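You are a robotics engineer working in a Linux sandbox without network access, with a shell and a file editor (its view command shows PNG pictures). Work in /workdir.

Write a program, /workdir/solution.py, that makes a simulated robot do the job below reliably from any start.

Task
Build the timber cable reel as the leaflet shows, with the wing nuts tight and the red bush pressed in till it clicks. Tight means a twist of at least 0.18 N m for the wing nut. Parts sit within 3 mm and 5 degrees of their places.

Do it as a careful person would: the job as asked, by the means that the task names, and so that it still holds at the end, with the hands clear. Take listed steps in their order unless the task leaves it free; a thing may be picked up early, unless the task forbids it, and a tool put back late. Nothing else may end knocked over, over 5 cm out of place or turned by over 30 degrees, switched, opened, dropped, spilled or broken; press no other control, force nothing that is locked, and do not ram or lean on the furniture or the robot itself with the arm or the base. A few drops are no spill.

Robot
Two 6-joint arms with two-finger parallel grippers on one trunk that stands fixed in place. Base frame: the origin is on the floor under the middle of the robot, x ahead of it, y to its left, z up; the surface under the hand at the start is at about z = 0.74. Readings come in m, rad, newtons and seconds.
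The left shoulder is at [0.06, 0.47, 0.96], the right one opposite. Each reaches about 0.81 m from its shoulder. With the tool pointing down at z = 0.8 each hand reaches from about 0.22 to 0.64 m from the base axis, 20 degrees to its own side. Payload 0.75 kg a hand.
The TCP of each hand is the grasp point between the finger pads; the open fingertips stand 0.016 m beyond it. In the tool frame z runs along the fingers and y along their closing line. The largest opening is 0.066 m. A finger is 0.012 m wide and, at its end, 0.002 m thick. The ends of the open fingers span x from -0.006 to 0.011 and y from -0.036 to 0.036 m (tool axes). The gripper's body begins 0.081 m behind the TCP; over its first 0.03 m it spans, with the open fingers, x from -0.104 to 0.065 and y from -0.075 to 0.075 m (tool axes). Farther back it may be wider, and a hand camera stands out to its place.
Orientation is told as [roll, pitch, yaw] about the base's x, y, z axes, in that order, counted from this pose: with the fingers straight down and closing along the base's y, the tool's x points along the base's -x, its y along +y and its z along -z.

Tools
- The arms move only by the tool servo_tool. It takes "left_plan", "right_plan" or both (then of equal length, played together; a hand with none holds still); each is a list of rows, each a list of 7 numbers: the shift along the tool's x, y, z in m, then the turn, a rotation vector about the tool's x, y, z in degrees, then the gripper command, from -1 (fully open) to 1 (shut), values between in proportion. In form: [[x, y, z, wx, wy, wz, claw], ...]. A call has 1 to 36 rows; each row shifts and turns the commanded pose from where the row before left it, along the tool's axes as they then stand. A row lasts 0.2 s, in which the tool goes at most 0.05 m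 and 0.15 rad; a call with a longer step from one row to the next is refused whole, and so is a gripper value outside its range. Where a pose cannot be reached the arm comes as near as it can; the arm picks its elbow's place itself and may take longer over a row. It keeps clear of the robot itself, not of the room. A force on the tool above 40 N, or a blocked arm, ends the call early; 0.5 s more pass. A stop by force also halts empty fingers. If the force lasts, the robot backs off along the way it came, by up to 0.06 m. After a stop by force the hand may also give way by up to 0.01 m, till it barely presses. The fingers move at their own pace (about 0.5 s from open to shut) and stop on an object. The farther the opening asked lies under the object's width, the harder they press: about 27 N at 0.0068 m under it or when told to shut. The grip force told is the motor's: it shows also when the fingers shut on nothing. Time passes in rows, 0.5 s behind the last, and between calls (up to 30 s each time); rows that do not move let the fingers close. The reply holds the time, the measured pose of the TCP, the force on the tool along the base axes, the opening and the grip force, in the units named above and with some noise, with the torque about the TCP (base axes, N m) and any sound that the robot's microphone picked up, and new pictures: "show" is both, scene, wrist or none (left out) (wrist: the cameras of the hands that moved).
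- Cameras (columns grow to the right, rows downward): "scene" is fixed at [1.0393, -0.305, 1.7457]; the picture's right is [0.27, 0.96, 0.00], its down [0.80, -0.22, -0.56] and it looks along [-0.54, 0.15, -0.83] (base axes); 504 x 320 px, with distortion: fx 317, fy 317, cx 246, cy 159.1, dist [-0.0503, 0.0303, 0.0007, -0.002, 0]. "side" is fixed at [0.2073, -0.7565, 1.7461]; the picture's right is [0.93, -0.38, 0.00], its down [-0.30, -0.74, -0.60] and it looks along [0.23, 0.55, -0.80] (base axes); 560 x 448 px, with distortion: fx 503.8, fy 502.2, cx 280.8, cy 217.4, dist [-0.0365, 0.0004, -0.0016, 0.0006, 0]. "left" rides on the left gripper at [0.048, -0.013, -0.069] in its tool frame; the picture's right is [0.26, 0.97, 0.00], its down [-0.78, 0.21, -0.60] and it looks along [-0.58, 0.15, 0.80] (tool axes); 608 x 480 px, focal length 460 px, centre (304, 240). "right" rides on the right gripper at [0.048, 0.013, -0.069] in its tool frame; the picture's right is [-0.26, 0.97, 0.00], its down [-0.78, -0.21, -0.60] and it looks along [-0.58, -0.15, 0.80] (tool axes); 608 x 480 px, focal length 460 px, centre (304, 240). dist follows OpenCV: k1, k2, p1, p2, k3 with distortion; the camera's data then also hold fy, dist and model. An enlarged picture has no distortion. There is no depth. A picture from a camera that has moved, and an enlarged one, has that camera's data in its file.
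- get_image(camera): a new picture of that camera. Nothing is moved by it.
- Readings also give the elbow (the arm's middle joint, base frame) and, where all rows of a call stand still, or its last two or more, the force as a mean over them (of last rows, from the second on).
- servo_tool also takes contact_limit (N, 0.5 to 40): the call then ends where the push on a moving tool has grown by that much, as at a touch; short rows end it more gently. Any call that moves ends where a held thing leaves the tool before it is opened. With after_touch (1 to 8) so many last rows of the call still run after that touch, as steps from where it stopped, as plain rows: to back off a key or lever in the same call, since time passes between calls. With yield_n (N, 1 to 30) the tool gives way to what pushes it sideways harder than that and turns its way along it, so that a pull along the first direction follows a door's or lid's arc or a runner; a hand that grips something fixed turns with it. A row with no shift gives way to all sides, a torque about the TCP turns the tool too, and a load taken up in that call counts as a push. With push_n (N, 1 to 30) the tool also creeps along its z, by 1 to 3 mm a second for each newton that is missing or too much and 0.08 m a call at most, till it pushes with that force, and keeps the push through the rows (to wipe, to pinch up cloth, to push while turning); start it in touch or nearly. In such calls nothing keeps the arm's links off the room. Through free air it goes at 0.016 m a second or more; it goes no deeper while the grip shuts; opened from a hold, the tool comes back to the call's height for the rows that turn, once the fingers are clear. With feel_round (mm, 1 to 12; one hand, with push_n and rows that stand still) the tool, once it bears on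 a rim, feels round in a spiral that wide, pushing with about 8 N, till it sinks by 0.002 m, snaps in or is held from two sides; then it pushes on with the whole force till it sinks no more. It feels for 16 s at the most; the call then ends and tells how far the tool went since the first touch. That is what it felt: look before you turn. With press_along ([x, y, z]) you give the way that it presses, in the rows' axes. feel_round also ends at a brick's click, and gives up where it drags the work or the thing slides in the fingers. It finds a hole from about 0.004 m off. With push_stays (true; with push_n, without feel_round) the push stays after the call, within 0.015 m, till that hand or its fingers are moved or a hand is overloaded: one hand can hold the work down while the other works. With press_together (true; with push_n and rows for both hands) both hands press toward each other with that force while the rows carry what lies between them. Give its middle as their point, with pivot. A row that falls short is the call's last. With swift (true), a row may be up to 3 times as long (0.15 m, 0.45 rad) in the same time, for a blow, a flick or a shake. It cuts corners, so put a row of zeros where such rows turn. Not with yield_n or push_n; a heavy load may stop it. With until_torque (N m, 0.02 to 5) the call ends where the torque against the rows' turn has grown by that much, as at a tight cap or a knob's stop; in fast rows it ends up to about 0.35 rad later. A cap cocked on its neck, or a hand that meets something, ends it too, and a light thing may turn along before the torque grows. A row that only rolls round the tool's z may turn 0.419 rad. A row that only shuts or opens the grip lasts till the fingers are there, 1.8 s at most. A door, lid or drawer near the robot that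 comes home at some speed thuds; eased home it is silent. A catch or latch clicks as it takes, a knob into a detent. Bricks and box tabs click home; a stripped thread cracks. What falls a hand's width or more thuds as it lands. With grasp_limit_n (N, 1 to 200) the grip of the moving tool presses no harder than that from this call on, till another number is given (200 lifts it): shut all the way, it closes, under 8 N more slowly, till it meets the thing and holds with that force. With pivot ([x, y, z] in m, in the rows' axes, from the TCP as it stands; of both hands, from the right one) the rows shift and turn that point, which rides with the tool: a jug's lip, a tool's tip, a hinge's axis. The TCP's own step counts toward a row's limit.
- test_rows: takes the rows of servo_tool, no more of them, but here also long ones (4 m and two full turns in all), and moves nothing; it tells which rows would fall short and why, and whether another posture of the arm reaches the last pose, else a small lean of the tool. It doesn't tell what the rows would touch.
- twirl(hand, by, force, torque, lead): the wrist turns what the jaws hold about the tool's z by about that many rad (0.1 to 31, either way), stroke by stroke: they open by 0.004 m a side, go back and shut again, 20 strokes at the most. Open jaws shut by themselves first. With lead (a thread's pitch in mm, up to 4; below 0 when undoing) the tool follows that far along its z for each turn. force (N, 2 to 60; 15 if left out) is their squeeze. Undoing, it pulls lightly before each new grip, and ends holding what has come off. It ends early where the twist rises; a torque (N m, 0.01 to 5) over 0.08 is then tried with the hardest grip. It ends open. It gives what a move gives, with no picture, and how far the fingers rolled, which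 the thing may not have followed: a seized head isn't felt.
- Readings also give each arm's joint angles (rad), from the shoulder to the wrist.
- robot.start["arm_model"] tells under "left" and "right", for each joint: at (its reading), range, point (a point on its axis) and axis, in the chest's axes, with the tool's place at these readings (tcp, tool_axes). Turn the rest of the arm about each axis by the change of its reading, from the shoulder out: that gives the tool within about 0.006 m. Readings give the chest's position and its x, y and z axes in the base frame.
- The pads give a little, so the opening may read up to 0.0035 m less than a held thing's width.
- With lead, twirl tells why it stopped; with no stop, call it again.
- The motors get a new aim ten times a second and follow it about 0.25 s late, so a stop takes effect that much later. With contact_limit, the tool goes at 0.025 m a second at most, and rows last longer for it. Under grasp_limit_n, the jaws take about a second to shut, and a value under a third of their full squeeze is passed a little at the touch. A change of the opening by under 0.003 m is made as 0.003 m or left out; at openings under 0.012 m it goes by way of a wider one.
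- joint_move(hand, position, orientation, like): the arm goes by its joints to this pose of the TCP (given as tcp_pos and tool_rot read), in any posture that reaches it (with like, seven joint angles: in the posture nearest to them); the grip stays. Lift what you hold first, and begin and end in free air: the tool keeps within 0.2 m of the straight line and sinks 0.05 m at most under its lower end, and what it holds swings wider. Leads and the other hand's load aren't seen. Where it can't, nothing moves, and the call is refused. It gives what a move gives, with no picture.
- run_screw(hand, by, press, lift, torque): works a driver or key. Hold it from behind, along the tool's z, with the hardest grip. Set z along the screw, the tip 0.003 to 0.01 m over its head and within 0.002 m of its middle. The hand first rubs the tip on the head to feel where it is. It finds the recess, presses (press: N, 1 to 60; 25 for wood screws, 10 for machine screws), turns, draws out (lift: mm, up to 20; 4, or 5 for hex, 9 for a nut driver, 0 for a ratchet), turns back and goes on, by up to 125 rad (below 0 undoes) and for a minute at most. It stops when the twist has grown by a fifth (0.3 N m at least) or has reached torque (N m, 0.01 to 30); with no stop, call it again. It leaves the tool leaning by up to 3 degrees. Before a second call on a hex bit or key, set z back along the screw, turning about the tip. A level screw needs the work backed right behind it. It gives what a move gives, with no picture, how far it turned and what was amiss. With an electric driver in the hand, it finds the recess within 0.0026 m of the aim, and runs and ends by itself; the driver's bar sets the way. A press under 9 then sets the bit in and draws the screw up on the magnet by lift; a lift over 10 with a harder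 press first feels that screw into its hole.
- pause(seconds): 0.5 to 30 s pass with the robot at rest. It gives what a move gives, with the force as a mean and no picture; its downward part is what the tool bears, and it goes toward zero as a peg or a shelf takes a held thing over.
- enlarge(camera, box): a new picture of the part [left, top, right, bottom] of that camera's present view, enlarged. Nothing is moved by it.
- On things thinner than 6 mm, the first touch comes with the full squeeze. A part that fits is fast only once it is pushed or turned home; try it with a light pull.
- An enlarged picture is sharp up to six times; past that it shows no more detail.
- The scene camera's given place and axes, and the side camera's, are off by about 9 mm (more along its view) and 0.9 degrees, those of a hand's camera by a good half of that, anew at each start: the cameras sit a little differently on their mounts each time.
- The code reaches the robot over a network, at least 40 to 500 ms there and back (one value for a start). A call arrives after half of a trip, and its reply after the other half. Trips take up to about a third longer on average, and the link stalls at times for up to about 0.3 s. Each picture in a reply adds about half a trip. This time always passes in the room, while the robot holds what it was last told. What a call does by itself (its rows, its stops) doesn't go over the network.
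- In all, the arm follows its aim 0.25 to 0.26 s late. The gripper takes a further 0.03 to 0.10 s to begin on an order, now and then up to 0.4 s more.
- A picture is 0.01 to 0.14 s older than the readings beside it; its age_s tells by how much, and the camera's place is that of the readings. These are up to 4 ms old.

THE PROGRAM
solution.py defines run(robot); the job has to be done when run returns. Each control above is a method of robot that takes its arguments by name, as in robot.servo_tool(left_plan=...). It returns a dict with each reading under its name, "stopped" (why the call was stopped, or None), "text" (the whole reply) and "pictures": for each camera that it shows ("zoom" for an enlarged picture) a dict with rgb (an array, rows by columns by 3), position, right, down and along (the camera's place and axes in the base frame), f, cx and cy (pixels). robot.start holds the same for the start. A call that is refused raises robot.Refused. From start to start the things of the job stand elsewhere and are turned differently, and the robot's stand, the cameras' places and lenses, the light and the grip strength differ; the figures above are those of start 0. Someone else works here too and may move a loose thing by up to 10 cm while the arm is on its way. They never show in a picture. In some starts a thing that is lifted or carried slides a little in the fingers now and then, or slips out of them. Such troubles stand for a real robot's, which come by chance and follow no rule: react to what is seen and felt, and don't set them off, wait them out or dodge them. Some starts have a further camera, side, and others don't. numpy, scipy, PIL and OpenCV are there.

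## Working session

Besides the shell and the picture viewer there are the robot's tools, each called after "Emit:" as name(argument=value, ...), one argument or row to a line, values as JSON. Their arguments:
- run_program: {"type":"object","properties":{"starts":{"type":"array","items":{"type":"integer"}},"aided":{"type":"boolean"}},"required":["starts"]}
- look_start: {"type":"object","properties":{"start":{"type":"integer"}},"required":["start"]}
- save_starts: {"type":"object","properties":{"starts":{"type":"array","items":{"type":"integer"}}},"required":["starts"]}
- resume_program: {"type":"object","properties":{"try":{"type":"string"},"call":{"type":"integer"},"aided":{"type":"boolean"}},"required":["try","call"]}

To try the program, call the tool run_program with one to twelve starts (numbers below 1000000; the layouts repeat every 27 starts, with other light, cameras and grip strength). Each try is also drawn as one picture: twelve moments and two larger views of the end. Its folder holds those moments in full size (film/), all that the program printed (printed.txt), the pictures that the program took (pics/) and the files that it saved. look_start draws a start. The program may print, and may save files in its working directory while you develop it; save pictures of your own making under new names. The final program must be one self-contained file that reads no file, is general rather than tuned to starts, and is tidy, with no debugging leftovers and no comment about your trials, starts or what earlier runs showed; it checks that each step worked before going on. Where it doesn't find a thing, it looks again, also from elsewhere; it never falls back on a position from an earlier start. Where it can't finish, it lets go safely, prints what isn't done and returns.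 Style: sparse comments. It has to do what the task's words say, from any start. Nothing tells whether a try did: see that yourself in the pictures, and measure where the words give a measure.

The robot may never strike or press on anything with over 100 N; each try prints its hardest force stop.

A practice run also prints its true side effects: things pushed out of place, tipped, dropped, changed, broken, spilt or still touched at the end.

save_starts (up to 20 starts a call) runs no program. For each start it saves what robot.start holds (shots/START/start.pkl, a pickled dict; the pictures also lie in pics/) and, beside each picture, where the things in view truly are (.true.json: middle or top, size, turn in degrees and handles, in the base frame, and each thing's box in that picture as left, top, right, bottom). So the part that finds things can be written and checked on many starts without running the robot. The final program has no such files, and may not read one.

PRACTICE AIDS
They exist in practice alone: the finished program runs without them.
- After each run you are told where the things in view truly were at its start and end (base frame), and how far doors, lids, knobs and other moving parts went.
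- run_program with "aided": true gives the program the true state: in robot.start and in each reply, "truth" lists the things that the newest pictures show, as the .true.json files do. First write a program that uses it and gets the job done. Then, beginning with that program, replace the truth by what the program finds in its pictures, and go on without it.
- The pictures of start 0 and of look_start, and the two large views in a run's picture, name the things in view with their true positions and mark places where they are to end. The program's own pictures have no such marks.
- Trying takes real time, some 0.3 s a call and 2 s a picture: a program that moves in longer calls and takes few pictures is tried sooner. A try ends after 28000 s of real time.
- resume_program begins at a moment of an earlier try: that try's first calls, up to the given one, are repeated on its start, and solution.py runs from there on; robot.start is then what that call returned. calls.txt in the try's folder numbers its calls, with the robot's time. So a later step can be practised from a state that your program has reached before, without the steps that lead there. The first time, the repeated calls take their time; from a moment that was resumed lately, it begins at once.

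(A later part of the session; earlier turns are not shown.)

Emit:
run_program(
  starts=[6,13,15,4],
  aided=true,
)

```text
start 6: the program ran to its end; ended at 197 s after 88 calls; force stops 0; side effects: none; picture: runs/007_start6/film.png
truly, at the start (base frame, m): lower flange middle [0.375, -0.053, 0.803], turned 179.0 degrees; spindle tube middle [0.542, -0.159, 0.797], turned -68.0 degrees; upper flange middle [0.383, -0.382, 0.756], turned -102.0 degrees; stave middle [0.435, 0.157, 0.796], turned -90.0 degrees; stave middle [0.435, 0.209, 0.796], turned -90.0 degrees; stave middle [0.435, 0.261, 0.796], turned -90.0 degrees; stave middle [0.435, 0.313, 0.796], turned -90.0 degrees; stave middle [0.53, 0.157, 0.796], turned -90.0 degrees; stave middle [0.53, 0.209, 0.796], turned -90.0 degrees; stave middle [0.53, 0.261, 0.796], turned -90.0 degrees; stave middle [0.53, 0.313, 0.796], turned -90.0 degrees; thick washer middle [0.275, 0.145, 0.758], turned -90.0 degrees; thick washer middle [0.275, 0.205, 0.758], turned -90.0 degrees; thick washer middle [0.275, 0.265, 0.758], turned -90.0 degrees; thick washer middle [0.275, 0.325, 0.758], turned -90.0 degrees; wing nut middle [0.562, 0.38, 0.748], turned -147.0 degrees
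truly, at the end (base frame, m): lower flange middle [0.375, -0.053, 0.803], turned 179.0 degrees; spindle tube middle [0.542, -0.159, 0.797], turned -68.0 degrees; upper flange middle [0.383, -0.382, 0.756], turned -102.0 degrees; stave middle [0.435, 0.157, 0.796], turned -90.0 degrees; stave middle [0.435, 0.209, 0.796], turned -90.0 degrees; stave middle [0.435, 0.261, 0.796], turned -90.0 degrees; stave middle [0.435, 0.313, 0.796], turned -90.0 degrees; stave middle [0.53, 0.157, 0.796], turned -90.0 degrees; stave middle [0.53, 0.209, 0.796], turned -90.0 degrees; stave middle [0.53, 0.261, 0.796], turned -90.0 degrees; stave middle [0.53, 0.313, 0.796], turned -90.0 degrees; thick washer middle [0.275, 0.145, 0.758], turned -90.0 degrees; thick washer middle [0.275, 0.205, 0.758], turned -90.0 degrees; thick washer middle [0.275, 0.265, 0.758], turned -90.0 degrees; thick washer middle [0.275, 0.325, 0.758], turned -90.0 degrees; wing nut middle [0.562, 0.38, 0.748], turned -147.0 degrees
right True [-1.1  0.9 -6.9 -0.6  0.3  0. ]
right True [ 1.5 -4.5 -1.4  0.6  0.7 -0.4]
right True [-3.1  2.8 -4.7 -1.1  0.   0.5]
right True [ 2.2  0.7 -0.1  0.1 -0.1  0.2]
right True [ 1.4 -0.3 -5.8 -0.5  0.6 -0.3]
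right True [-3.2  5.9  9.3  0.7 -0.7  0.2]
right True [-0.1 -3.2 -1.3  0.5  0.7 -0.4]
right True [-4.3  3.2 -0.6 -0.7 -0.4  0.6]
right True [ 1.1 -2.4  2.3  1.2 -0.3 -0.3]
right True [-2.   3.8 -5.7 -0.9  0.1  0.5]
right True [ 3.8 -3.3  2.7  0.6 -0.  -0.8]
right True [-0.5  0.2  0.7  0.2  0.   0.2]
right True [ 0.6 -0.2  1.4  0.3  0.   0.1]
right True [-1.7  1.1 -4.5 -0.9  0.3  0. ]
right True [-1.3 -4.1  2.6  0.3 -0.8  0.2]
right True [ 2.2 -1.1 -4.  -0.3  0.8 -0.1]
right True [-1.3 -3.8 -0.3  0.3 -0.8  0.3]
right True [ 0.7  1.  -3.6 -0.3  1.3 -0.3]
right True [-1.1  2.   0.6 -0.1 -0.4  0.1]
right True [-0.3  0.8  2.9  0.2 -0.2  0.1]
right True [-0.6 -2.5 -2.   0.2  0.7  0. ]
right True [-2.8  1.5 -2.2 -0.3 -0.2  0.2]
right True [ 3.1 -0.8  3.5  0.5 -0.6 -0.3]
right True [ 2.5  0.6 -4.2 -0.5  0.6 -0.4]
right True [-5.   2.2  2.4  0.1 -0.8  0.4]
right True [ 0.7 -2.8 -3.7 -0.4  0.3  0.2]
left True [ 0.3  1.5 -7.4  1.   0.6  0. ]
left True [-2.9  1.4  1.4  0.  -0.4 -0.3]
left True [ 2.3 -1.9 -0.8  0.4 -0.2  0.1]
left True [ 4.4  0.7  3.8 -0.5 -0.3  0.4]
left True [-2.9 -1.  -0.9  0.2  0.4 -0.7]
left True [-0.9 -1.3 -1.1 -0.1 -0.6  0.1]
left True [ 1.3  3.9  4.3 -0.8  0.1  0. ]
left True [-0.6 -2.8  3.7 -0.5 -0.7 -0. ]
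left True [ 0.2  1.7 -6.7  1.   1.2  0.2]
left True [-0.8 -2.6  4.  -0.7 -1.2 -0.2]
left True [ 0.6 -0.6 -0.7 -0.1  0.   0.4]
left True [-3.2  2.9 -6.   1.2  0.6 -0.4]
left True [ 2.9  1.2 -1.4 -0.3  0.2 -0.2]
left True [-1.1 -4.2  5.1 -0.5 -0.6 -0.2]
left True [-1.3  2.4 -2.2  0.4  0.3  0.3]
left True [-1.1  1.  -2.6  0.4  0.2 -0.2]
left True [ 0.7 -1.   4.7 -0.9 -0.6 -0.4]
left True [-0.   0.6 -8.5  1.1 -0.1  0.2]
left True [-2.9 -0.6 -7.2  0.8  0.8 -0.4]
left True [3.1 0.3 1.5 0.3 0.4 0.4]
left True [-4.3 -1.3 -5.7  0.2 -0.3 -0.3]
left True [ 3.7  2.2  5.4 -0.9 -0.2  0.5]
left True [-0.3 -0.5 -7.5  1.3  0.3 -0.1]
left True [ 0.2 -1.3  4.3 -1.5  0.2  0.1]
left True [-2.6  0.8 -6.4  0.8  0.4 -0.5]
left True [ 1.8  2.2  0.1  0.5 -0.6  0.2]

start 13: the program ran to its end; ended at 219 s after 87 calls; force stops 0; side effects: none; picture: runs/007_start13/film.png
truly, at the start (base frame, m): lower flange middle [0.437, -0.057, 0.803], turned -85.0 degrees; spindle tube middle [0.564, -0.258, 0.797], turned -79.0 degrees; upper flange middle [0.411, -0.462, 0.756], turned 110.0 degrees; stave middle [0.435, 0.157, 0.796], turned -90.0 degrees; stave middle [0.435, 0.209, 0.796], turned -90.0 degrees; stave middle [0.435, 0.261, 0.796], turned -90.0 degrees; stave middle [0.435, 0.313, 0.796], turned -90.0 degrees; stave middle [0.53, 0.157, 0.796], turned -90.0 degrees; stave middle [0.53, 0.209, 0.796], turned -90.0 degrees; stave middle [0.53, 0.261, 0.796], turned -90.0 degrees; stave middle [0.53, 0.313, 0.796], turned -90.0 degrees; thick washer middle [0.275, 0.145, 0.758], turned -90.0 degrees; thick washer middle [0.275, 0.205, 0.758], turned -90.0 degrees; thick washer middle [0.275, 0.265, 0.758], turned -90.0 degrees; thick washer middle [0.275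, 0.325, 0.758], turned -90.0 degrees; wing nut middle [0.349, 0.429, 0.748], turned 5.0 degrees
truly, at the end (base frame, m): lower flange middle [0.437, -0.057, 0.803], turned -85.0 degrees; spindle tube middle [0.564, -0.258, 0.797], turned -79.0 degrees; upper flange middle [0.411, -0.462, 0.756], turned 110.0 degrees; stave middle [0.435, 0.157, 0.796], turned -90.0 degrees; stave middle [0.435, 0.209, 0.796], turned -90.0 degrees; stave middle [0.435, 0.261, 0.796], turned -90.0 degrees; stave middle [0.435, 0.313, 0.796], turned -90.0 degrees; stave middle [0.53, 0.157, 0.796], turned -90.0 degrees; stave middle [0.53, 0.209, 0.796], turned -90.0 degrees; stave middle [0.53, 0.261, 0.796], turned -90.0 degrees; stave middle [0.53, 0.313, 0.796], turned -90.0 degrees; thick washer middle [0.275, 0.145, 0.758], turned -90.0 degrees; thick washer middle [0.275, 0.205, 0.758], turned -90.0 degrees; thick washer middle [0.275, 0.265, 0.758], turned -90.0 degrees; thick washer middle [0.275, 0.325, 0.758], turned -90.0 degrees; wing nut middle [0.349, 0.429, 0.748], turned 5.0 degrees
right True [-0.4  0.  -0.2 -0.3 -0.  -0. ]
right True [ 1.8 -1.2  0.2  0.6  0.6 -0.3]
right True [-1.  -1.4 -1.2  0.1  0.2  0.2]
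right True [-4.   3.3 -0.9 -0.5 -0.3  0.2]
right True [ 2.7 -1.2 -3.  -0.3 -0.  -0.1]
right True [-1.4  1.8  4.3  0.1 -0.7 -0. ]
right True [ 1.  -1.5 -1.7  0.5  0.9 -0.6]
right True [-1.7  0.9  3.4  0.3 -0.9  0.6]
right True [-1.3  2.9 -4.2 -0.9  0.3  0.2]
right True [ 3.1 -2.4  0.5  0.8  0.1 -0.2]
right True [ 0.2 -0.4  0.4 -0.1 -0.1  0.1]
right True [ 0.1 -1.1  1.1  0.1 -0.  -0.3]
right True [-3.9  2.2 -2.9 -0.5  0.3  0.4]
right True [-0.8 -1.1  4.   0.1 -0.6  0. ]
right True [ 1.5 -0.9 -5.9 -0.3  0.4 -0.1]
right True [-0.  -1.3  3.   0.5 -0.5  0.1]
right True [ 1.4 -0.1 -3.9 -0.5  0.5 -0.2]
right True [-1.7  0.5  4.6  1.  -0.5 -0. ]
right True [-2.6 -1.8 -7.8 -1.3 -0.2  0.4]
right True [ 2.  -0.8  2.3  1.1  0.7 -0.1]
right True [-2.2 -0.4 -7.2 -1.1 -0.4 -0. ]
right True [ 4.  -0.2 -3.9 -0.2  0.9 -0.1]
right True [-2.   3.6 -2.4 -0.1  0.1  0.2]
right True [-1.  -1.1  4.9  0.7 -0.7 -0. ]
right True [ 0.8 -0.3 -5.  -0.6  0.1 -0.1]
right True [ 0.4  1.1  3.8  0.5 -0.  -0.1]
left True [-0.3 -1.  -6.8  1.  -0.4  0.2]
left True [ 1.4  1.1 -2.8  0.1  0.7 -0.2]
left True [-1.7  0.   0.6 -0.2  0.3  0.2]
left True [-0.7 -1.7  1.9  0.3 -0.4 -0.3]
left True [ 0.9 -0.9 -0.1 -0.4 -0.8 -0.1]
left True [ 2.9  3.4 -1.4  0.3  0.7  0.7]
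left True [ 2.4  2.1 -2.5 -0.1  0.6  0.2]
left True [-5.5 -2.4 -3.   0.6 -0.5 -0.5]
left True [ 2.1  2.1  4.3 -1.  -0.   0.3]
left True [-2.2  0.  -5.7  0.9  0.7 -0.3]
left True [ 2.5 -1.1  0.7  0.3 -0.7 -0. ]
left True [ 2.7  3.9 -1.2 -0.6  0.6  0.4]
left True [-1.5 -2.5  3.1 -0.1 -0.6 -0.5]
left True [-0.6  2.2 -4.3  0.2  0.7  0.1]
left True [-0.5 -2.6  4.5 -0.2 -0.8  0.1]
left True [ 0.8  1.2 -5.2  0.3  0.7  0. ]
left True [-1.   1.6  2.   0.  -0.2  0.1]
left True [-0.5  0.6 -3.6  0.6  0.5 -0. ]
left True [ 0.4 -2.5  3.9 -1.2 -0.6  0. ]
left True [-1.3  1.2 -2.5  0.7 -0.3  0.1]
left True [ 0.3  0.5 -4.6  0.6  0.9  0.3]
left True [ 1.1  1.7 -0.9  0.1  0.1 -0.1]
left True [-1.5 -2.1  3.7 -0.3 -0.6 -0. ]
left True [-0.4  0.  -4.1  0.7  0.4 -0.1]
left True [-0.5  1.5  0.9 -0.8 -0.4 -0.1]
left True [-0.8  1.5 -4.2  0.2  0.7  0. ]

start 15: the program ran to its end; ended at 209 s after 86 calls; force stops 0; side effects: none; picture: runs/007_start15/film.png
truly, at the start (base frame, m): lower flange middle [0.446, -0.106, 0.803], turned -92.0 degrees; spindle tube middle [0.558, -0.263, 0.797], turned -111.0 degrees; upper flange middle [0.414, -0.513, 0.756], turned -106.0 degrees; stave middle [0.435, 0.107, 0.796], turned -90.0 degrees; stave middle [0.435, 0.159, 0.796], turned -90.0 degrees; stave middle [0.435, 0.211, 0.796], turned -90.0 degrees; stave middle [0.435, 0.263, 0.796], turned -90.0 degrees; stave middle [0.53, 0.107, 0.796], turned -90.0 degrees; stave middle [0.53, 0.159, 0.796], turned -90.0 degrees; stave middle [0.53, 0.211, 0.796], turned -90.0 degrees; stave middle [0.53, 0.263, 0.796], turned -90.0 degrees; thick washer middle [0.275, 0.095, 0.758], turned -90.0 degrees; thick washer middle [0.275, 0.155, 0.758], turned -90.0 degrees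; thick washer middle [0.275, 0.215, 0.758], turned -90.0 degrees; thick washer middle [0.275, 0.275, 0.758], turned -90.0 degrees; wing nut middle [0.512, 0.062, 0.747], turned 35.0 degrees
truly, at the end (base frame, m): lower flange middle [0.446, -0.106, 0.803], turned -92.0 degrees; spindle tube middle [0.558, -0.263, 0.797], turned -111.0 degrees; upper flange middle [0.414, -0.513, 0.756], turned -106.0 degrees; stave middle [0.435, 0.107, 0.796], turned -90.0 degrees; stave middle [0.435, 0.159, 0.796], turned -90.0 degrees; stave middle [0.435, 0.211, 0.796], turned -90.0 degrees; stave middle [0.435, 0.263, 0.796], turned -90.0 degrees; stave middle [0.53, 0.107, 0.796], turned -90.0 degrees; stave middle [0.53, 0.159, 0.796], turned -90.0 degrees; stave middle [0.53, 0.211, 0.796], turned -90.0 degrees; stave middle [0.53, 0.263, 0.796], turned -90.0 degrees; thick washer middle [0.275, 0.095, 0.758], turned -90.0 degrees; thick washer middle [0.275, 0.155, 0.758], turned -90.0 degrees; thick washer middle [0.275, 0.215, 0.758], turned -90.0 degrees; thick washer middle [0.275, 0.275, 0.758], turned -90.0 degrees; wing nut middle [0.512, 0.062, 0.747], turned 35.0 degrees
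right True [-0.4  0.2 -1.6  0.7  0.3 -0.3]
right True [-4.4  0.7 -4.  -0.9  0.1  0.2]
right True [ 4.  -0.9 -4.5  0.8  0.8 -0. ]
right True [-2.6  0.6  4.5 -0.4 -0.8  0.2]
right True [ 1.6  1.4 -4.1 -0.4  0.4  0.1]
right True [-1.4  0.8  3.7  0.4 -0.7  0.1]
right True [ 0.5 -3.7 -2.5  0.5  0.9 -0.6]
right True [-2.7  5.1 -0.8 -0.6 -0.9  0.7]
right True [ 0.9 -3.6  3.1  0.8 -0.3 -0.3]
right True [ 0.   1.8 -4.8 -0.9  0.5 -0. ]
right True [-0.6 -1.7  2.9  0.5 -0.2 -0.3]
right True [ 1.6 -0.1 -2.3 -0.   0.3  0.2]
right True [ 0.1 -1.8 -0.1 -0.  -0.   0.1]
right True [-3.2  2.5 -4.8 -0.3  0.6  0.2]
right True [ 0.7 -0.4  1.8 -0.1 -0.7 -0.2]
right True [-0.8 -1.3 -5.4 -0.4  0.9 -0.1]
right True [-2.3  0.8  0.8  0.5 -0.4 -0.1]
right True [ 4.4 -1.8 -3.6 -0.7  0.7  0. ]
right True [-3.1  0.8  0.8  0.4 -0.9  0.3]
right True [ 0.1 -0.9 -3.9 -0.5  0.2 -0.3]
right True [ 0.8  0.7  1.4  0.1  0.4 -0.1]
right True [ 2.6 -1.8 -4.3 -0.5  0.7  0. ]
right True [-3.7  3.9 -0.1  0.1 -0.1  0.3]
right True [-0.3 -1.6  3.1  0.5 -0.6 -0. ]
right True [ 1.  -0.7 -4.  -0.4  0.5 -0.1]
right True [-1.6  1.9 -0.3 -0.2 -0.2  0.3]
left True [ -1.8  -0.1 -10.    1.    0.2  -0.1]
left True [ 0.   0.7  2.7  0.1 -0.8 -0.2]
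left True [ 3.4  2.7 -3.   0.1  0.7  0.7]
left True [-4.6 -2.4  0.9  0.  -0.3 -0.7]
left True [ 6.   2.8 -2.  -0.1  0.4  0.6]
left True [-3.4 -1.  -1.   0.  -0.4 -0.7]
left True [ 2.2  1.2 -5.6  0.3  0.7  0.4]
left True [-1.2 -0.8  4.1 -0.7 -0.5 -0.4]
left True [-2.   0.2 -3.8  0.6 -0.3 -0.1]
left True [ 3.5  3.5 -1.4  0.   0.9  0.3]
left True [-1.6 -3.6  3.5 -0.4 -0.7 -0.2]
left True [ 0.2  0.6 -3.6  0.4  0.2  0.1]
left True [ 1.  -1.7  4.8 -0.2 -0.2 -0.4]
left True [ 1.5  2.3 -2.7  0.3  0.2  0.6]
left True [-2.9  1.1  1.  -0.7 -0.   0. ]
left True [ 0.1 -2.1 -6.7  0.9  0.2 -0.6]
left True [-0.6 -1.2  1.9 -0.3 -0.3 -0.4]
left True [ 1.1  3.   4.9 -0.6 -0.1  0.3]
left True [-1.  -3.1 -5.7  0.8  0.6 -0.4]
left True [-0.7  1.3  3.5 -0.4 -0.7  0.1]
left True [ 0.4  1.1 -5.6  0.6  0.2  0.2]
left True [ 3.6  0.1 -1.6 -0.   0.4  0.2]
left True [-1.3  0.5  4.1 -0.5 -0.3 -0. ]
left True [-2.   0.7 -3.2  0.3  0.4 -0.2]
left True [-1.  -2.7  2.6  0.3 -0.8 -0.1]
left True [ 5.2  3.3 -5.2 -0.7  0.5  0.3]

start 4: the program ran to its end; ended at 206 s after 87 calls; force stops 0; side effects: none; picture: runs/007_start4/film.png
truly, at the start (base frame, m): lower flange middle [0.455, -0.069, 0.803], turned -92.0 degrees; spindle tube middle [0.524, -0.25, 0.797], turned -87.0 degrees; upper flange middle [0.431, -0.45, 0.756], turned 88.0 degrees; stave middle [0.485, 0.107, 0.796], turned -90.0 degrees; stave middle [0.485, 0.159, 0.796], turned -90.0 degrees; stave middle [0.485, 0.211, 0.796], turned -90.0 degrees; stave middle [0.485, 0.263, 0.796], turned -90.0 degrees; stave middle [0.58, 0.107, 0.796], turned -90.0 degrees; stave middle [0.58, 0.159, 0.796], turned -90.0 degrees; stave middle [0.58, 0.211, 0.796], turned -90.0 degrees; stave middle [0.58,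 0.263, 0.796], turned -90.0 degrees; thick washer middle [0.325, 0.095, 0.758], turned -90.0 degrees; thick washer middle [0.325, 0.155, 0.758], turned -90.0 degrees; thick washer middle [0.325, 0.215, 0.758], turned -90.0 degrees; thick washer middle [0.325, 0.275, 0.758], turned -90.0 degrees; wing nut middle [0.353, -0.279, 0.748], turned -71.0 degrees
truly, at the end (base frame, m): lower flange middle [0.455, -0.069, 0.803], turned -92.0 degrees; spindle tube middle [0.524, -0.25, 0.797], turned -87.0 degrees; upper flange middle [0.431, -0.45, 0.756], turned 88.0 degrees; stave middle [0.485, 0.107, 0.796], turned -90.0 degrees; stave middle [0.485, 0.159, 0.796], turned -90.0 degrees; stave middle [0.485, 0.211, 0.796], turned -90.0 degrees; stave middle [0.485, 0.263, 0.796], turned -90.0 degrees; stave middle [0.58, 0.107, 0.796], turned -90.0 degrees; stave middle [0.58, 0.159, 0.796], turned -90.0 degrees; stave middle [0.58, 0.211, 0.796], turned -90.0 degrees; stave middle [0.58, 0.263, 0.796], turned -90.0 degrees; thick washer middle [0.325, 0.095, 0.758], turned -90.0 degrees; thick washer middle [0.325, 0.155, 0.758], turned -90.0 degrees; thick washer middle [0.325, 0.215, 0.758], turned -90.0 degrees; thick washer middle [0.325, 0.275, 0.758], turned -90.0 degrees; wing nut middle [0.353, -0.279, 0.748], turned -71.0 degrees
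right True [ 1.4 -0.1  0.9  0.  -0.2 -0.4]
right True [ 2.6 -1.2  0.1  1.   0.6 -0.2]
right True [-0.4 -0.2 -2.1  0.2  0.2  0.4]
right True [-2.8  3.2  0.6 -0.6 -0.3  0.3]
right True [ 3.4 -0.6 -4.7 -0.3 -0.  -0.2]
right True [-3.6  2.7  2.9  0.3 -0.3 -0.1]
right True [-0.7 -4.1  3.4  1.   0.2 -0.1]
right True [-1.3  6.  -5.8 -1.1  0.   0.1]
right True [ 2.7 -1.7  1.7  0.6 -0.  -0.1]
right True [-0.1 -1.2 -3.7 -0.1  0.2 -0. ]
right True [ 1.   0.2  5.3  0.2 -0.2 -0.3]
right True [-3.9  2.2 -2.8 -0.3  0.1  0.4]
right True [ 0.7 -2.3  3.4  0.2 -0.4 -0.1]
right True [ 0.1  1.  -5.4 -0.1  0.7 -0.1]
right True [ 2.2 -0.1  3.   0.5 -1.1  0.1]
right True [-2.3 -1.  -2.8 -0.5 -0.1 -0. ]
right True [-0.9 -0.7 -2.8  0.3  0.6 -0.4]
right True [-1.3 -2.7  6.   1.  -0.4 -0.2]
right True [ -3.7   4.  -10.2  -1.7   0.3   0.6]
right True [ 1.7 -0.8  0.3  0.3 -0.3 -0. ]
right True [ 3.  -4.3  5.5  1.1  0.4 -0.3]
right True [-4.4  0.7 -3.6 -0.2 -0.6  0.3]
right True [ 3.6 -3.5 -2.   0.2  1.  -0.2]
right True [-2.8  1.7  2.7  0.  -0.8  0.2]
right True [-3.1 -0.2 -2.9 -0.9 -0.5 -0.2]
right True [ 7.5 -2.3 -2.8  0.2  0.9 -0.2]
left True [-3.7 -0.1 -8.8  1.4 -0.2 -0.2]
left True [ 7.8  2.5 -1.9 -0.3  0.4  0.7]
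left True [-3.4  0.6  3.4  0.1 -0.9 -0.5]
left True [ 2.1  1.3 -6.7  0.   1.1  0.1]
left True [-5.4 -4.3 -0.6  0.3 -0.3 -0.4]
left True [ 1.9  0.8  2.1 -0.5 -0.4  0.1]
left True [ 4.1  4.6 -3.5  0.2  0.2  0.4]
left True [-0.7 -0.1  1.3 -0.1  0.4 -0.3]
left True [-3.1 -0.2  3.7 -0.2 -0.5 -0.4]
left True [-1.6 -0.1 -6.1  0.4  1.   0.3]
left True [ 0.8 -0.9  0.9  0.4 -0.6 -0.7]
left True [ 1.9  1.1  1.  -0.8 -0.2  0.8]
left True [-3.3  0.1 -2.9  0.3  0.6 -0.3]
left True [ 0.7 -1.4  4.1 -0.1 -0.5 -0.1]
left True [-0.6  0.5 -5.4  0.4  0.4 -0. ]
left True [ 0.5 -3.1  3.3 -0.4 -0.3 -0.4]
left True [-0.8 -1.2  0.8  0.  -0.2 -0.2]
left True [ 2.6  3.2 -2.5  0.4  0.5  0. ]
left True [-2.6 -3.5  3.1 -1.  -0.6  0. ]
left True [-0.3  1.  -1.   0.7 -0.   0.2]
left True [-2.2 -6.9 -3.3  0.1  0.2 -0.5]
left True [ 3.5  5.7 -5.1  0.1  0.2  0.3]
left True [-2.6 -2.5  8.3 -0.3 -0.3 -0.1]
left True [ 2.5  2.7 -1.8 -0.2  0.1  0.1]
left True [-7.4 -1.8 -6.2  0.8  0.  -0.5]
left True [ 4.   4.1  1.1 -0.9  0.3  0.6]
```

```bash
cd /workdir; ls -la . src dev runs; cat src/a_math.py src/b_arm.py
```

```text
.:
total 60
drwxr-xr-x  9 agent agent  4096 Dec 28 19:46 .
drwxr-xr-x 22 root  root   4096 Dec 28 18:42 ..
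drwxr-xr-x  3 agent agent  4096 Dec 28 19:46 dev
-rw-r--r--  1 agent agent   629 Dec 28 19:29 mont.py
drwxr-xr-x  2 agent agent  4096 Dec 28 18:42 pics
drwxr-xr-x 14 agent agent  4096 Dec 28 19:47 runs
drwxr-xr-x 32 agent agent  4096 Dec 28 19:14 shots
-rw-r--r--  1 agent agent 12321 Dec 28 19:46 solution.py
drwxr-xr-x  2 agent agent  4096 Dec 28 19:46 src
drwxr-xr-x  3 agent agent  4096 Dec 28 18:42 start0
-rw-r--r--  1 agent agent  1182 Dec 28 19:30 top.py
drwxr-xr-x  2 agent agent  4096 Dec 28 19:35 v

dev:
total 232
drwxr-xr-x 3 agent agent   4096 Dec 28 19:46 .
drwxr-xr-x 9 agent agent   4096 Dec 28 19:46 ..
drwxr-xr-x 2 agent agent   4096 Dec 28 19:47 __pycache__
-rw-r--r-- 1 agent agent   1656 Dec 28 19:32 base.py
-rw-r--r-- 1 agent agent   2795 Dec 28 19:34 ef.py
-rw-r--r-- 1 agent agent    429 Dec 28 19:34 geo1.py
-rw-r--r-- 1 agent agent   1543 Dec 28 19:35 geo2.py
-rw-r--r-- 1 agent agent   3922 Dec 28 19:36 geo3.py
-rw-r--r-- 1 agent agent   1784 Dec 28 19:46 hook.py
-rw-r--r-- 1 agent agent   2447 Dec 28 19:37 kin1.py
-rw-r--r-- 1 agent agent   1526 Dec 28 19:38 kin2.py
-rw-r--r-- 1 agent agent    711 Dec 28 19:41 kin3.py
-rw-r--r-- 1 agent agent 185525 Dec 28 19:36 poses.pkl

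runs:
total 56
drwxr-xr-x 14 agent agent 4096 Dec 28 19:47 .
drwxr-xr-x  9 agent agent 4096 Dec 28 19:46 ..
drwxr-xr-x  4 agent agent 4096 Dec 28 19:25 003_start0
drwxr-xr-x  4 agent agent 4096 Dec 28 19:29 004_start0
drwxr-xr-x  4 agent agent 4096 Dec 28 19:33 005_start0
drwxr-xr-x  4 agent agent 4096 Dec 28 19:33 005_start20
drwxr-xr-x  4 agent agent 4096 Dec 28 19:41 006_start11
drwxr-xr-x  4 agent agent 4096 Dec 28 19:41 006_start20
drwxr-xr-x  4 agent agent 4096 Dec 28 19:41 006_start3
drwxr-xr-x  4 agent agent 4096 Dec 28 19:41 006_start7
drwxr-xr-x  4 agent agent 4096 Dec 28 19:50 007_start13
drwxr-xr-x  4 agent agent 4096 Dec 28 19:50 007_start15
drwxr-xr-x  4 agent agent 4096 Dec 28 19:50 007_start4
drwxr-xr-x  4 agent agent 4096 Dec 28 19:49 007_start6

src:
total 28
drwxr-xr-x 2 agent agent 4096 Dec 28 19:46 .
drwxr-xr-x 9 agent agent 4096 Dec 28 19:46 ..
-rw-r--r-- 1 agent agent 2421 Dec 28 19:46 a_math.py
-rw-r--r-- 1 agent agent 8533 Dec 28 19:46 b_arm.py
-rw-r--r-- 1 agent agent 1367 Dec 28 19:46 x_collect.py
"""Builds the timber cable reel: tube, eight staves, upper flange, washers, wing nuts, red bush."""
import cv2
import numpy as np

cv2.setNumThreads(1)
MM = 0.001
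DEG = np.pi / 180
BENCH = 0.74
X, Y, Z = np.eye(3)


class Trouble(Exception):
    """A step did not work out."""


# ---------------------------------------------------------------- poses

def unit(v):
    return v / (np.linalg.norm(v, axis=-1, keepdims=True) + 1e-12)


def norm(v):
    return float(np.linalg.norm(v))


def wrap(a, period=2 * np.pi):
    return (a + period / 2) % period - period / 2


def heading(a):
    return np.array([np.cos(a), np.sin(a), 0.0])


def bearing(v):
    return float(np.arctan2(v[1], v[0]))


def rot(v):
    return cv2.Rodrigues(np.asarray(v, float))[0]


def rotvec(R):
    v = 0.5 * np.array([R[2, 1] - R[1, 2], R[0, 2] - R[2, 0], R[1, 0] - R[0, 1]])
    s, c = norm(v), (R[0, 0] + R[1, 1] + R[2, 2] - 1) / 2
    if s < 1e-6:
        return v if c > 0 else cv2.Rodrigues(np.ascontiguousarray(R[:3, :3]))[0].ravel()
    return v * np.arctan2(s, c) / s


def swing(a, b):
    """The least rotation that takes direction a to direction b."""
    v = np.cross(a, b)
    return rot(unit(v) * np.arctan2(norm(v), a @ b))


def pose(p=(0, 0, 0), R=None):
    T = np.eye(4)
    T[:3, 3] = p
    if R is not None:
        T[:3, :3] = R
    return T


def flat(x, y, z, yaw=0.0):
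    return pose((x, y, z), rot(Z * yaw))


def inv(T):
    return pose(-T[:3, :3].T @ T[:3, 3], T[:3, :3].T)


def put(T, P):
    return np.asarray(P, float) @ T[:3, :3].T + T[:3, 3]


def at(T):
    return T[:3, 3].copy()


def yaw_of(T):
    return bearing(T[:3, 0])


def lean_of(T):
    return float(np.arccos(np.clip(T[2, 2], -1, 1)))


def moved(T, v):
    return pose(v) @ T


def nudge(T, d):
    """T shifted by d[:3] and turned about its own origin by d[3:], both along the outer axes."""
    return pose(T[:3, 3] + d[:3], rot(d[3:]) @ T[:3, :3])


def gap(A, B):
    """The nudge that takes B to A."""
    return np.r_[A[:3, 3] - B[:3, 3], rotvec(A[:3, :3] @ B[:3, :3].T)]


def levelled(T):
    return pose(at(T), swing(T[:3, 2], Z) @ T[:3, :3])


def skew(v):
    return np.array([[0, -v[2], v[1]], [v[2], 0, -v[0]], [-v[1], v[0], 0]])


def downward(yaw, pitch=0.0):
    """Tool axes with the camera looking toward yaw, the fingers leaning that way by pitch."""
    return rot(Z * yaw) @ rot(-Y * pitch) @ np.diag([-1.0, 1.0, -1.0])


# ---------------------------------------------------------------- arms

WRIST_TO_TOOL = np.array([[0.0, 0, 1], [0, 1, 0], [-1, 0, 0]])
OPENING = 0.066
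# Half the band in which friction holds each joint against its command, in rad.
STICTION = np.array([3.0, 15.0, 5.5, 4.0, 5.0, 4.5]) * 1e-3


class Arm:
    """One arm: its kinematics, the error of its readings and its moves. Poses are true poses."""

    def __init__(self, robot, side):
        self.robot, self.side, self.reply = robot, side, robot.start
        model = robot.start['arm_model'][side]
        joints = [0, 1, 3, 4, 5, 6]
        points = np.array(model['point'] + [model['tcp']])
        self.mirror = 1 if side == 'right' else -1
        self.signs = np.array([self.mirror, 1, 1, self.mirror, 1, self.mirror])
        self.base = points[1] + robot.start['chest position']
        self.links = [norm(points[b] - points[a]) for a, b in ((1, 3), (3, 5), (5, 7))]
        upper = points[3] - points[1]
        self.rest = np.arctan2(upper[2], upper[:2] @ unit(points[5, :2] - points[1, :2])) + model['at'][1]
        self.limits = np.array(model['range'])[joints]
        self.error = np.zeros(16)
        self.load = 0.0
        self.slack = np.zeros(6)
        self.claw = -1.0
        self.read(robot.start)
        self.lens = inv(self.chain(self.q)[0]) @ camera_pose(robot.start['pictures'][side])

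    def chain(self, q):
        """Tool pose, joint axes and points on them, for the arm without errors."""
        turn = rot(Z * q[0])
        lift = self.rest - q[1]
        elbow = self.base + turn @ np.array([np.cos(lift), 0, np.sin(lift)]) * self.links[0]
        fore = turn @ rot(Y * (q[1] + q[2] - np.pi / 2))
        wrist = elbow + fore[:, 0] * self.links[1]
        hand = fore @ rot(X * q[3]) @ rot(Y * q[4])
        T = pose(wrist + hand[:, 0] * self.links[2], hand @ rot(X * q[5]) @ WRIST_TO_TOOL)
        axes = np.array([Z, turn[:, 1], turn[:, 1], fore[:, 0], hand[:, 1], hand[:, 0]])
        return T, axes, np.array([self.base, self.base, elbow, wrist, wrist, wrist])

    def place_wrist(self, azimuth, out, up, pointing):
        """The first five joints for a wrist place and a finger direction, or None."""
        a, b, _ = self.links
        span = np.hypot(out, up)
        if not 0.12 < span < a + b - 1e-4:
            return None
        lift = np.arctan2(up, out) + np.arccos((a * a + span * span - b * b) / (2 * a * span))
        pitch = np.arctan2(up - a * np.sin(lift), out - a * np.cos(lift))
        d = (rot(Z * azimuth) @ rot(-Y * pitch)).T @ pointing
        shoulder = self.rest - lift
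        return np.array([azimuth, shoulder, np.pi / 2 - shoulder - pitch,
                         np.arctan2(d[1], -d[2]), np.arccos(np.clip(d[0], -1, 1)), 0.0])

    def unchain(self, T):
        w = at(T) - T[:3, 2] * self.links[2] - self.base
        q = self.place_wrist(bearing(w), np.hypot(w[0], w[1]), w[2], T[:3, 2])
        if q is not None:
            x = self.chain(q)[0][:3, :3].T @ T[:3, 0]
            q[5] = np.arctan2(x[1], x[0])
        return q

    def torques(self, q, load):
        """Gravity's torque on each joint, from rough link masses."""
        T, axes, points = self.chain(q)
        places = np.array([(points[1] + points[2]) / 2, (points[2] + points[3]) / 2, put(T, (0, 0, -0.115)), at(T)])
        weights = np.array([7.8, 6.9, 8.8, load]) * (np.arange(6)[:, None] <= [1, 2, 4, 4])
        arms = weights @ places - weights.sum(1)[:, None] * points
        return axes[:, 1] * arms[:, 0] - axes[:, 0] * arms[:, 1]

    def bend(self, q, load=None):
        """True joint angles less the read ones."""
        give = np.r_[0, self.error[12:16], 0]
        return self.error[:6] + give * (self.torques(q, self.load if load is None else load) - [0, 6, 3.5, 0, 0, 0])

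    def true(self, q, load=None):
        return self.chain(q + self.bend(q, load))[0]

    def mount(self):
        return nudge(self.lens, self.error[6:12])

    def solve(self, T, spare=0.0):
        """Joint readings at which the tool truly is at T, or None."""
        aim = self.unchain(T)
        if aim is None:
            return None
        q = aim - self.bend(aim - self.bend(aim))
        room = np.minimum(q - self.limits[:, 0], self.limits[:, 1] - q)
        straight = np.pi / 2 - self.rest
        if room.min() < 0.03 + spare or q[2] < straight + 0.12 + spare or q[4] < 0.15 + spare or abs(q[3]) > 2.0:
            return None
        return q

    def read(self, reply):
        self.reply = reply
        angles = np.array(reply[self.side + '_joint angles'])[[0, 1, 3, 4, 5, 6]] * self.signs
        roll, pitch, yaw = reply[self.side + '_tool_rot']
        T = pose(reply[self.side + '_tcp_pos'], rot(Z * yaw) @ rot(Y * pitch) @ rot(X * roll) @ downward(0))
        q = self.unchain(T)
        self.q = q if q is not None and np.abs(q - angles).max() < 0.02 else angles

    @property
    def tool(self):
        return self.true(self.q)

    @property
    def width(self):
        return self.reply[self.side + '_width']

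    def set_opening(self, width):
        self.claw = float(np.clip(1 - 2 * width / OPENING, -1, 1))

    def send(self, rows, **options):
        rows = [[float(v) for v in row] + [self.claw] for row in rows]
        self.read(self.robot.servo_tool(**{self.side + '_plan': rows}, **options))
        return self.reply

    def follow(self, path, settle=0, **options):
        """Runs through joint readings, leading each joint by its friction. False if it ended early."""
        path = list(path)
        while path:
            part, path = path[:32], path[32:]
            before, start = self.q, self.q + self.slack
            last, slack, T, rows = self.q, self.slack.copy(), self.chain(start)[0], []
            for q in part:
                step = q - last
                slack = np.where(np.abs(step) > 4e-4, np.sign(step) * STICTION, slack)
                U = self.chain(q + slack)[0]
                D = inv(T) @ U
                pure_roll = np.abs(step[:5]).max() < 1e-9
                count = int(max(norm(at(D)) / 0.049, norm(rotvec(D)) / 0.148)) + 1
                for k in range(count):
                    V = T @ pose(at(D) / count, rot(rotvec(D) / count))
                    E = inv(T) @ (U if k == count - 1 and count == 1 else V)
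                    rows.append(np.r_[at(E), rotvec(E) / DEG])
                    T = T @ E
                last = q
            rows += [np.zeros(6)] * (0 if path else settle)
            for k in range(0, len(rows), 36):
                final = not path and k + 36 >= len(rows)
                reply = self.send(rows[k:k + 36], **{n: v for n, v in options.items() if final or n != 'show'})
                if reply['stopped'] or 'out of reach' in reply['text']:
                    self.slack = np.zeros(6)
                    return False
            travel = np.abs(self.q - before) > 4 * STICTION
            self.slack = np.where(travel, slack, np.clip(last + slack - self.q, -STICTION, STICTION))
        return True

    def arc(self, goal, pace=1.0):
        """Joint readings from here to goal, with the wrist going round the shoulder."""
        ends = []
        for q in (self.q, goal):
            T, _, points = self.chain(q)
            w = points[3] - self.base
            ends.append(np.r_[q[0], w @ heading(q[0]), w[2], rot(-Z * q[0]) @ T[:3, 2], q[5]])
        d = gap(self.chain(goal)[0], self.chain(self.q)[0])
        turn = norm(ends[1][3:6] - ends[0][3:6]) + abs(goal[5] - self.q[5] - goal[0] + self.q[0])
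        count = int(max(norm(d[:3]) / 0.042, abs(goal[0] - self.q[0]) / 0.1, turn / 0.135) / pace) + 1
        path = []
        for t in np.arange(1, count) / count:
            s = ends[0] + t * (ends[1] - ends[0])
            q = self.place_wrist(s[0], s[1], s[2], rot(Z * s[0]) @ unit(s[3:6]))
            q[5] = s[6]
            path.append(q)
        return path + [goal]

    def line(self, goal, step=0.03):
        start = self.tool
        d = gap(goal, start)
        count = int(max(norm(d[:3]) / step, norm(d[3:]) / 0.12)) + 1
        path = [self.solve(nudge(start, d * (k + 1) / count), -0.025) for k in range(count)]
        if any(q is None for q in path) or np.abs(np.diff([self.q] + path, axis=0)).max() > 1.0:
            raise Trouble('the %s hand cannot go straight there' % self.side)
        return path


def camera_pose(picture):
    u, _, v = np.linalg.svd(np.stack([picture['right'], picture['down'], picture['along']], 1))
    return pose(picture['position'], u @ v)
```

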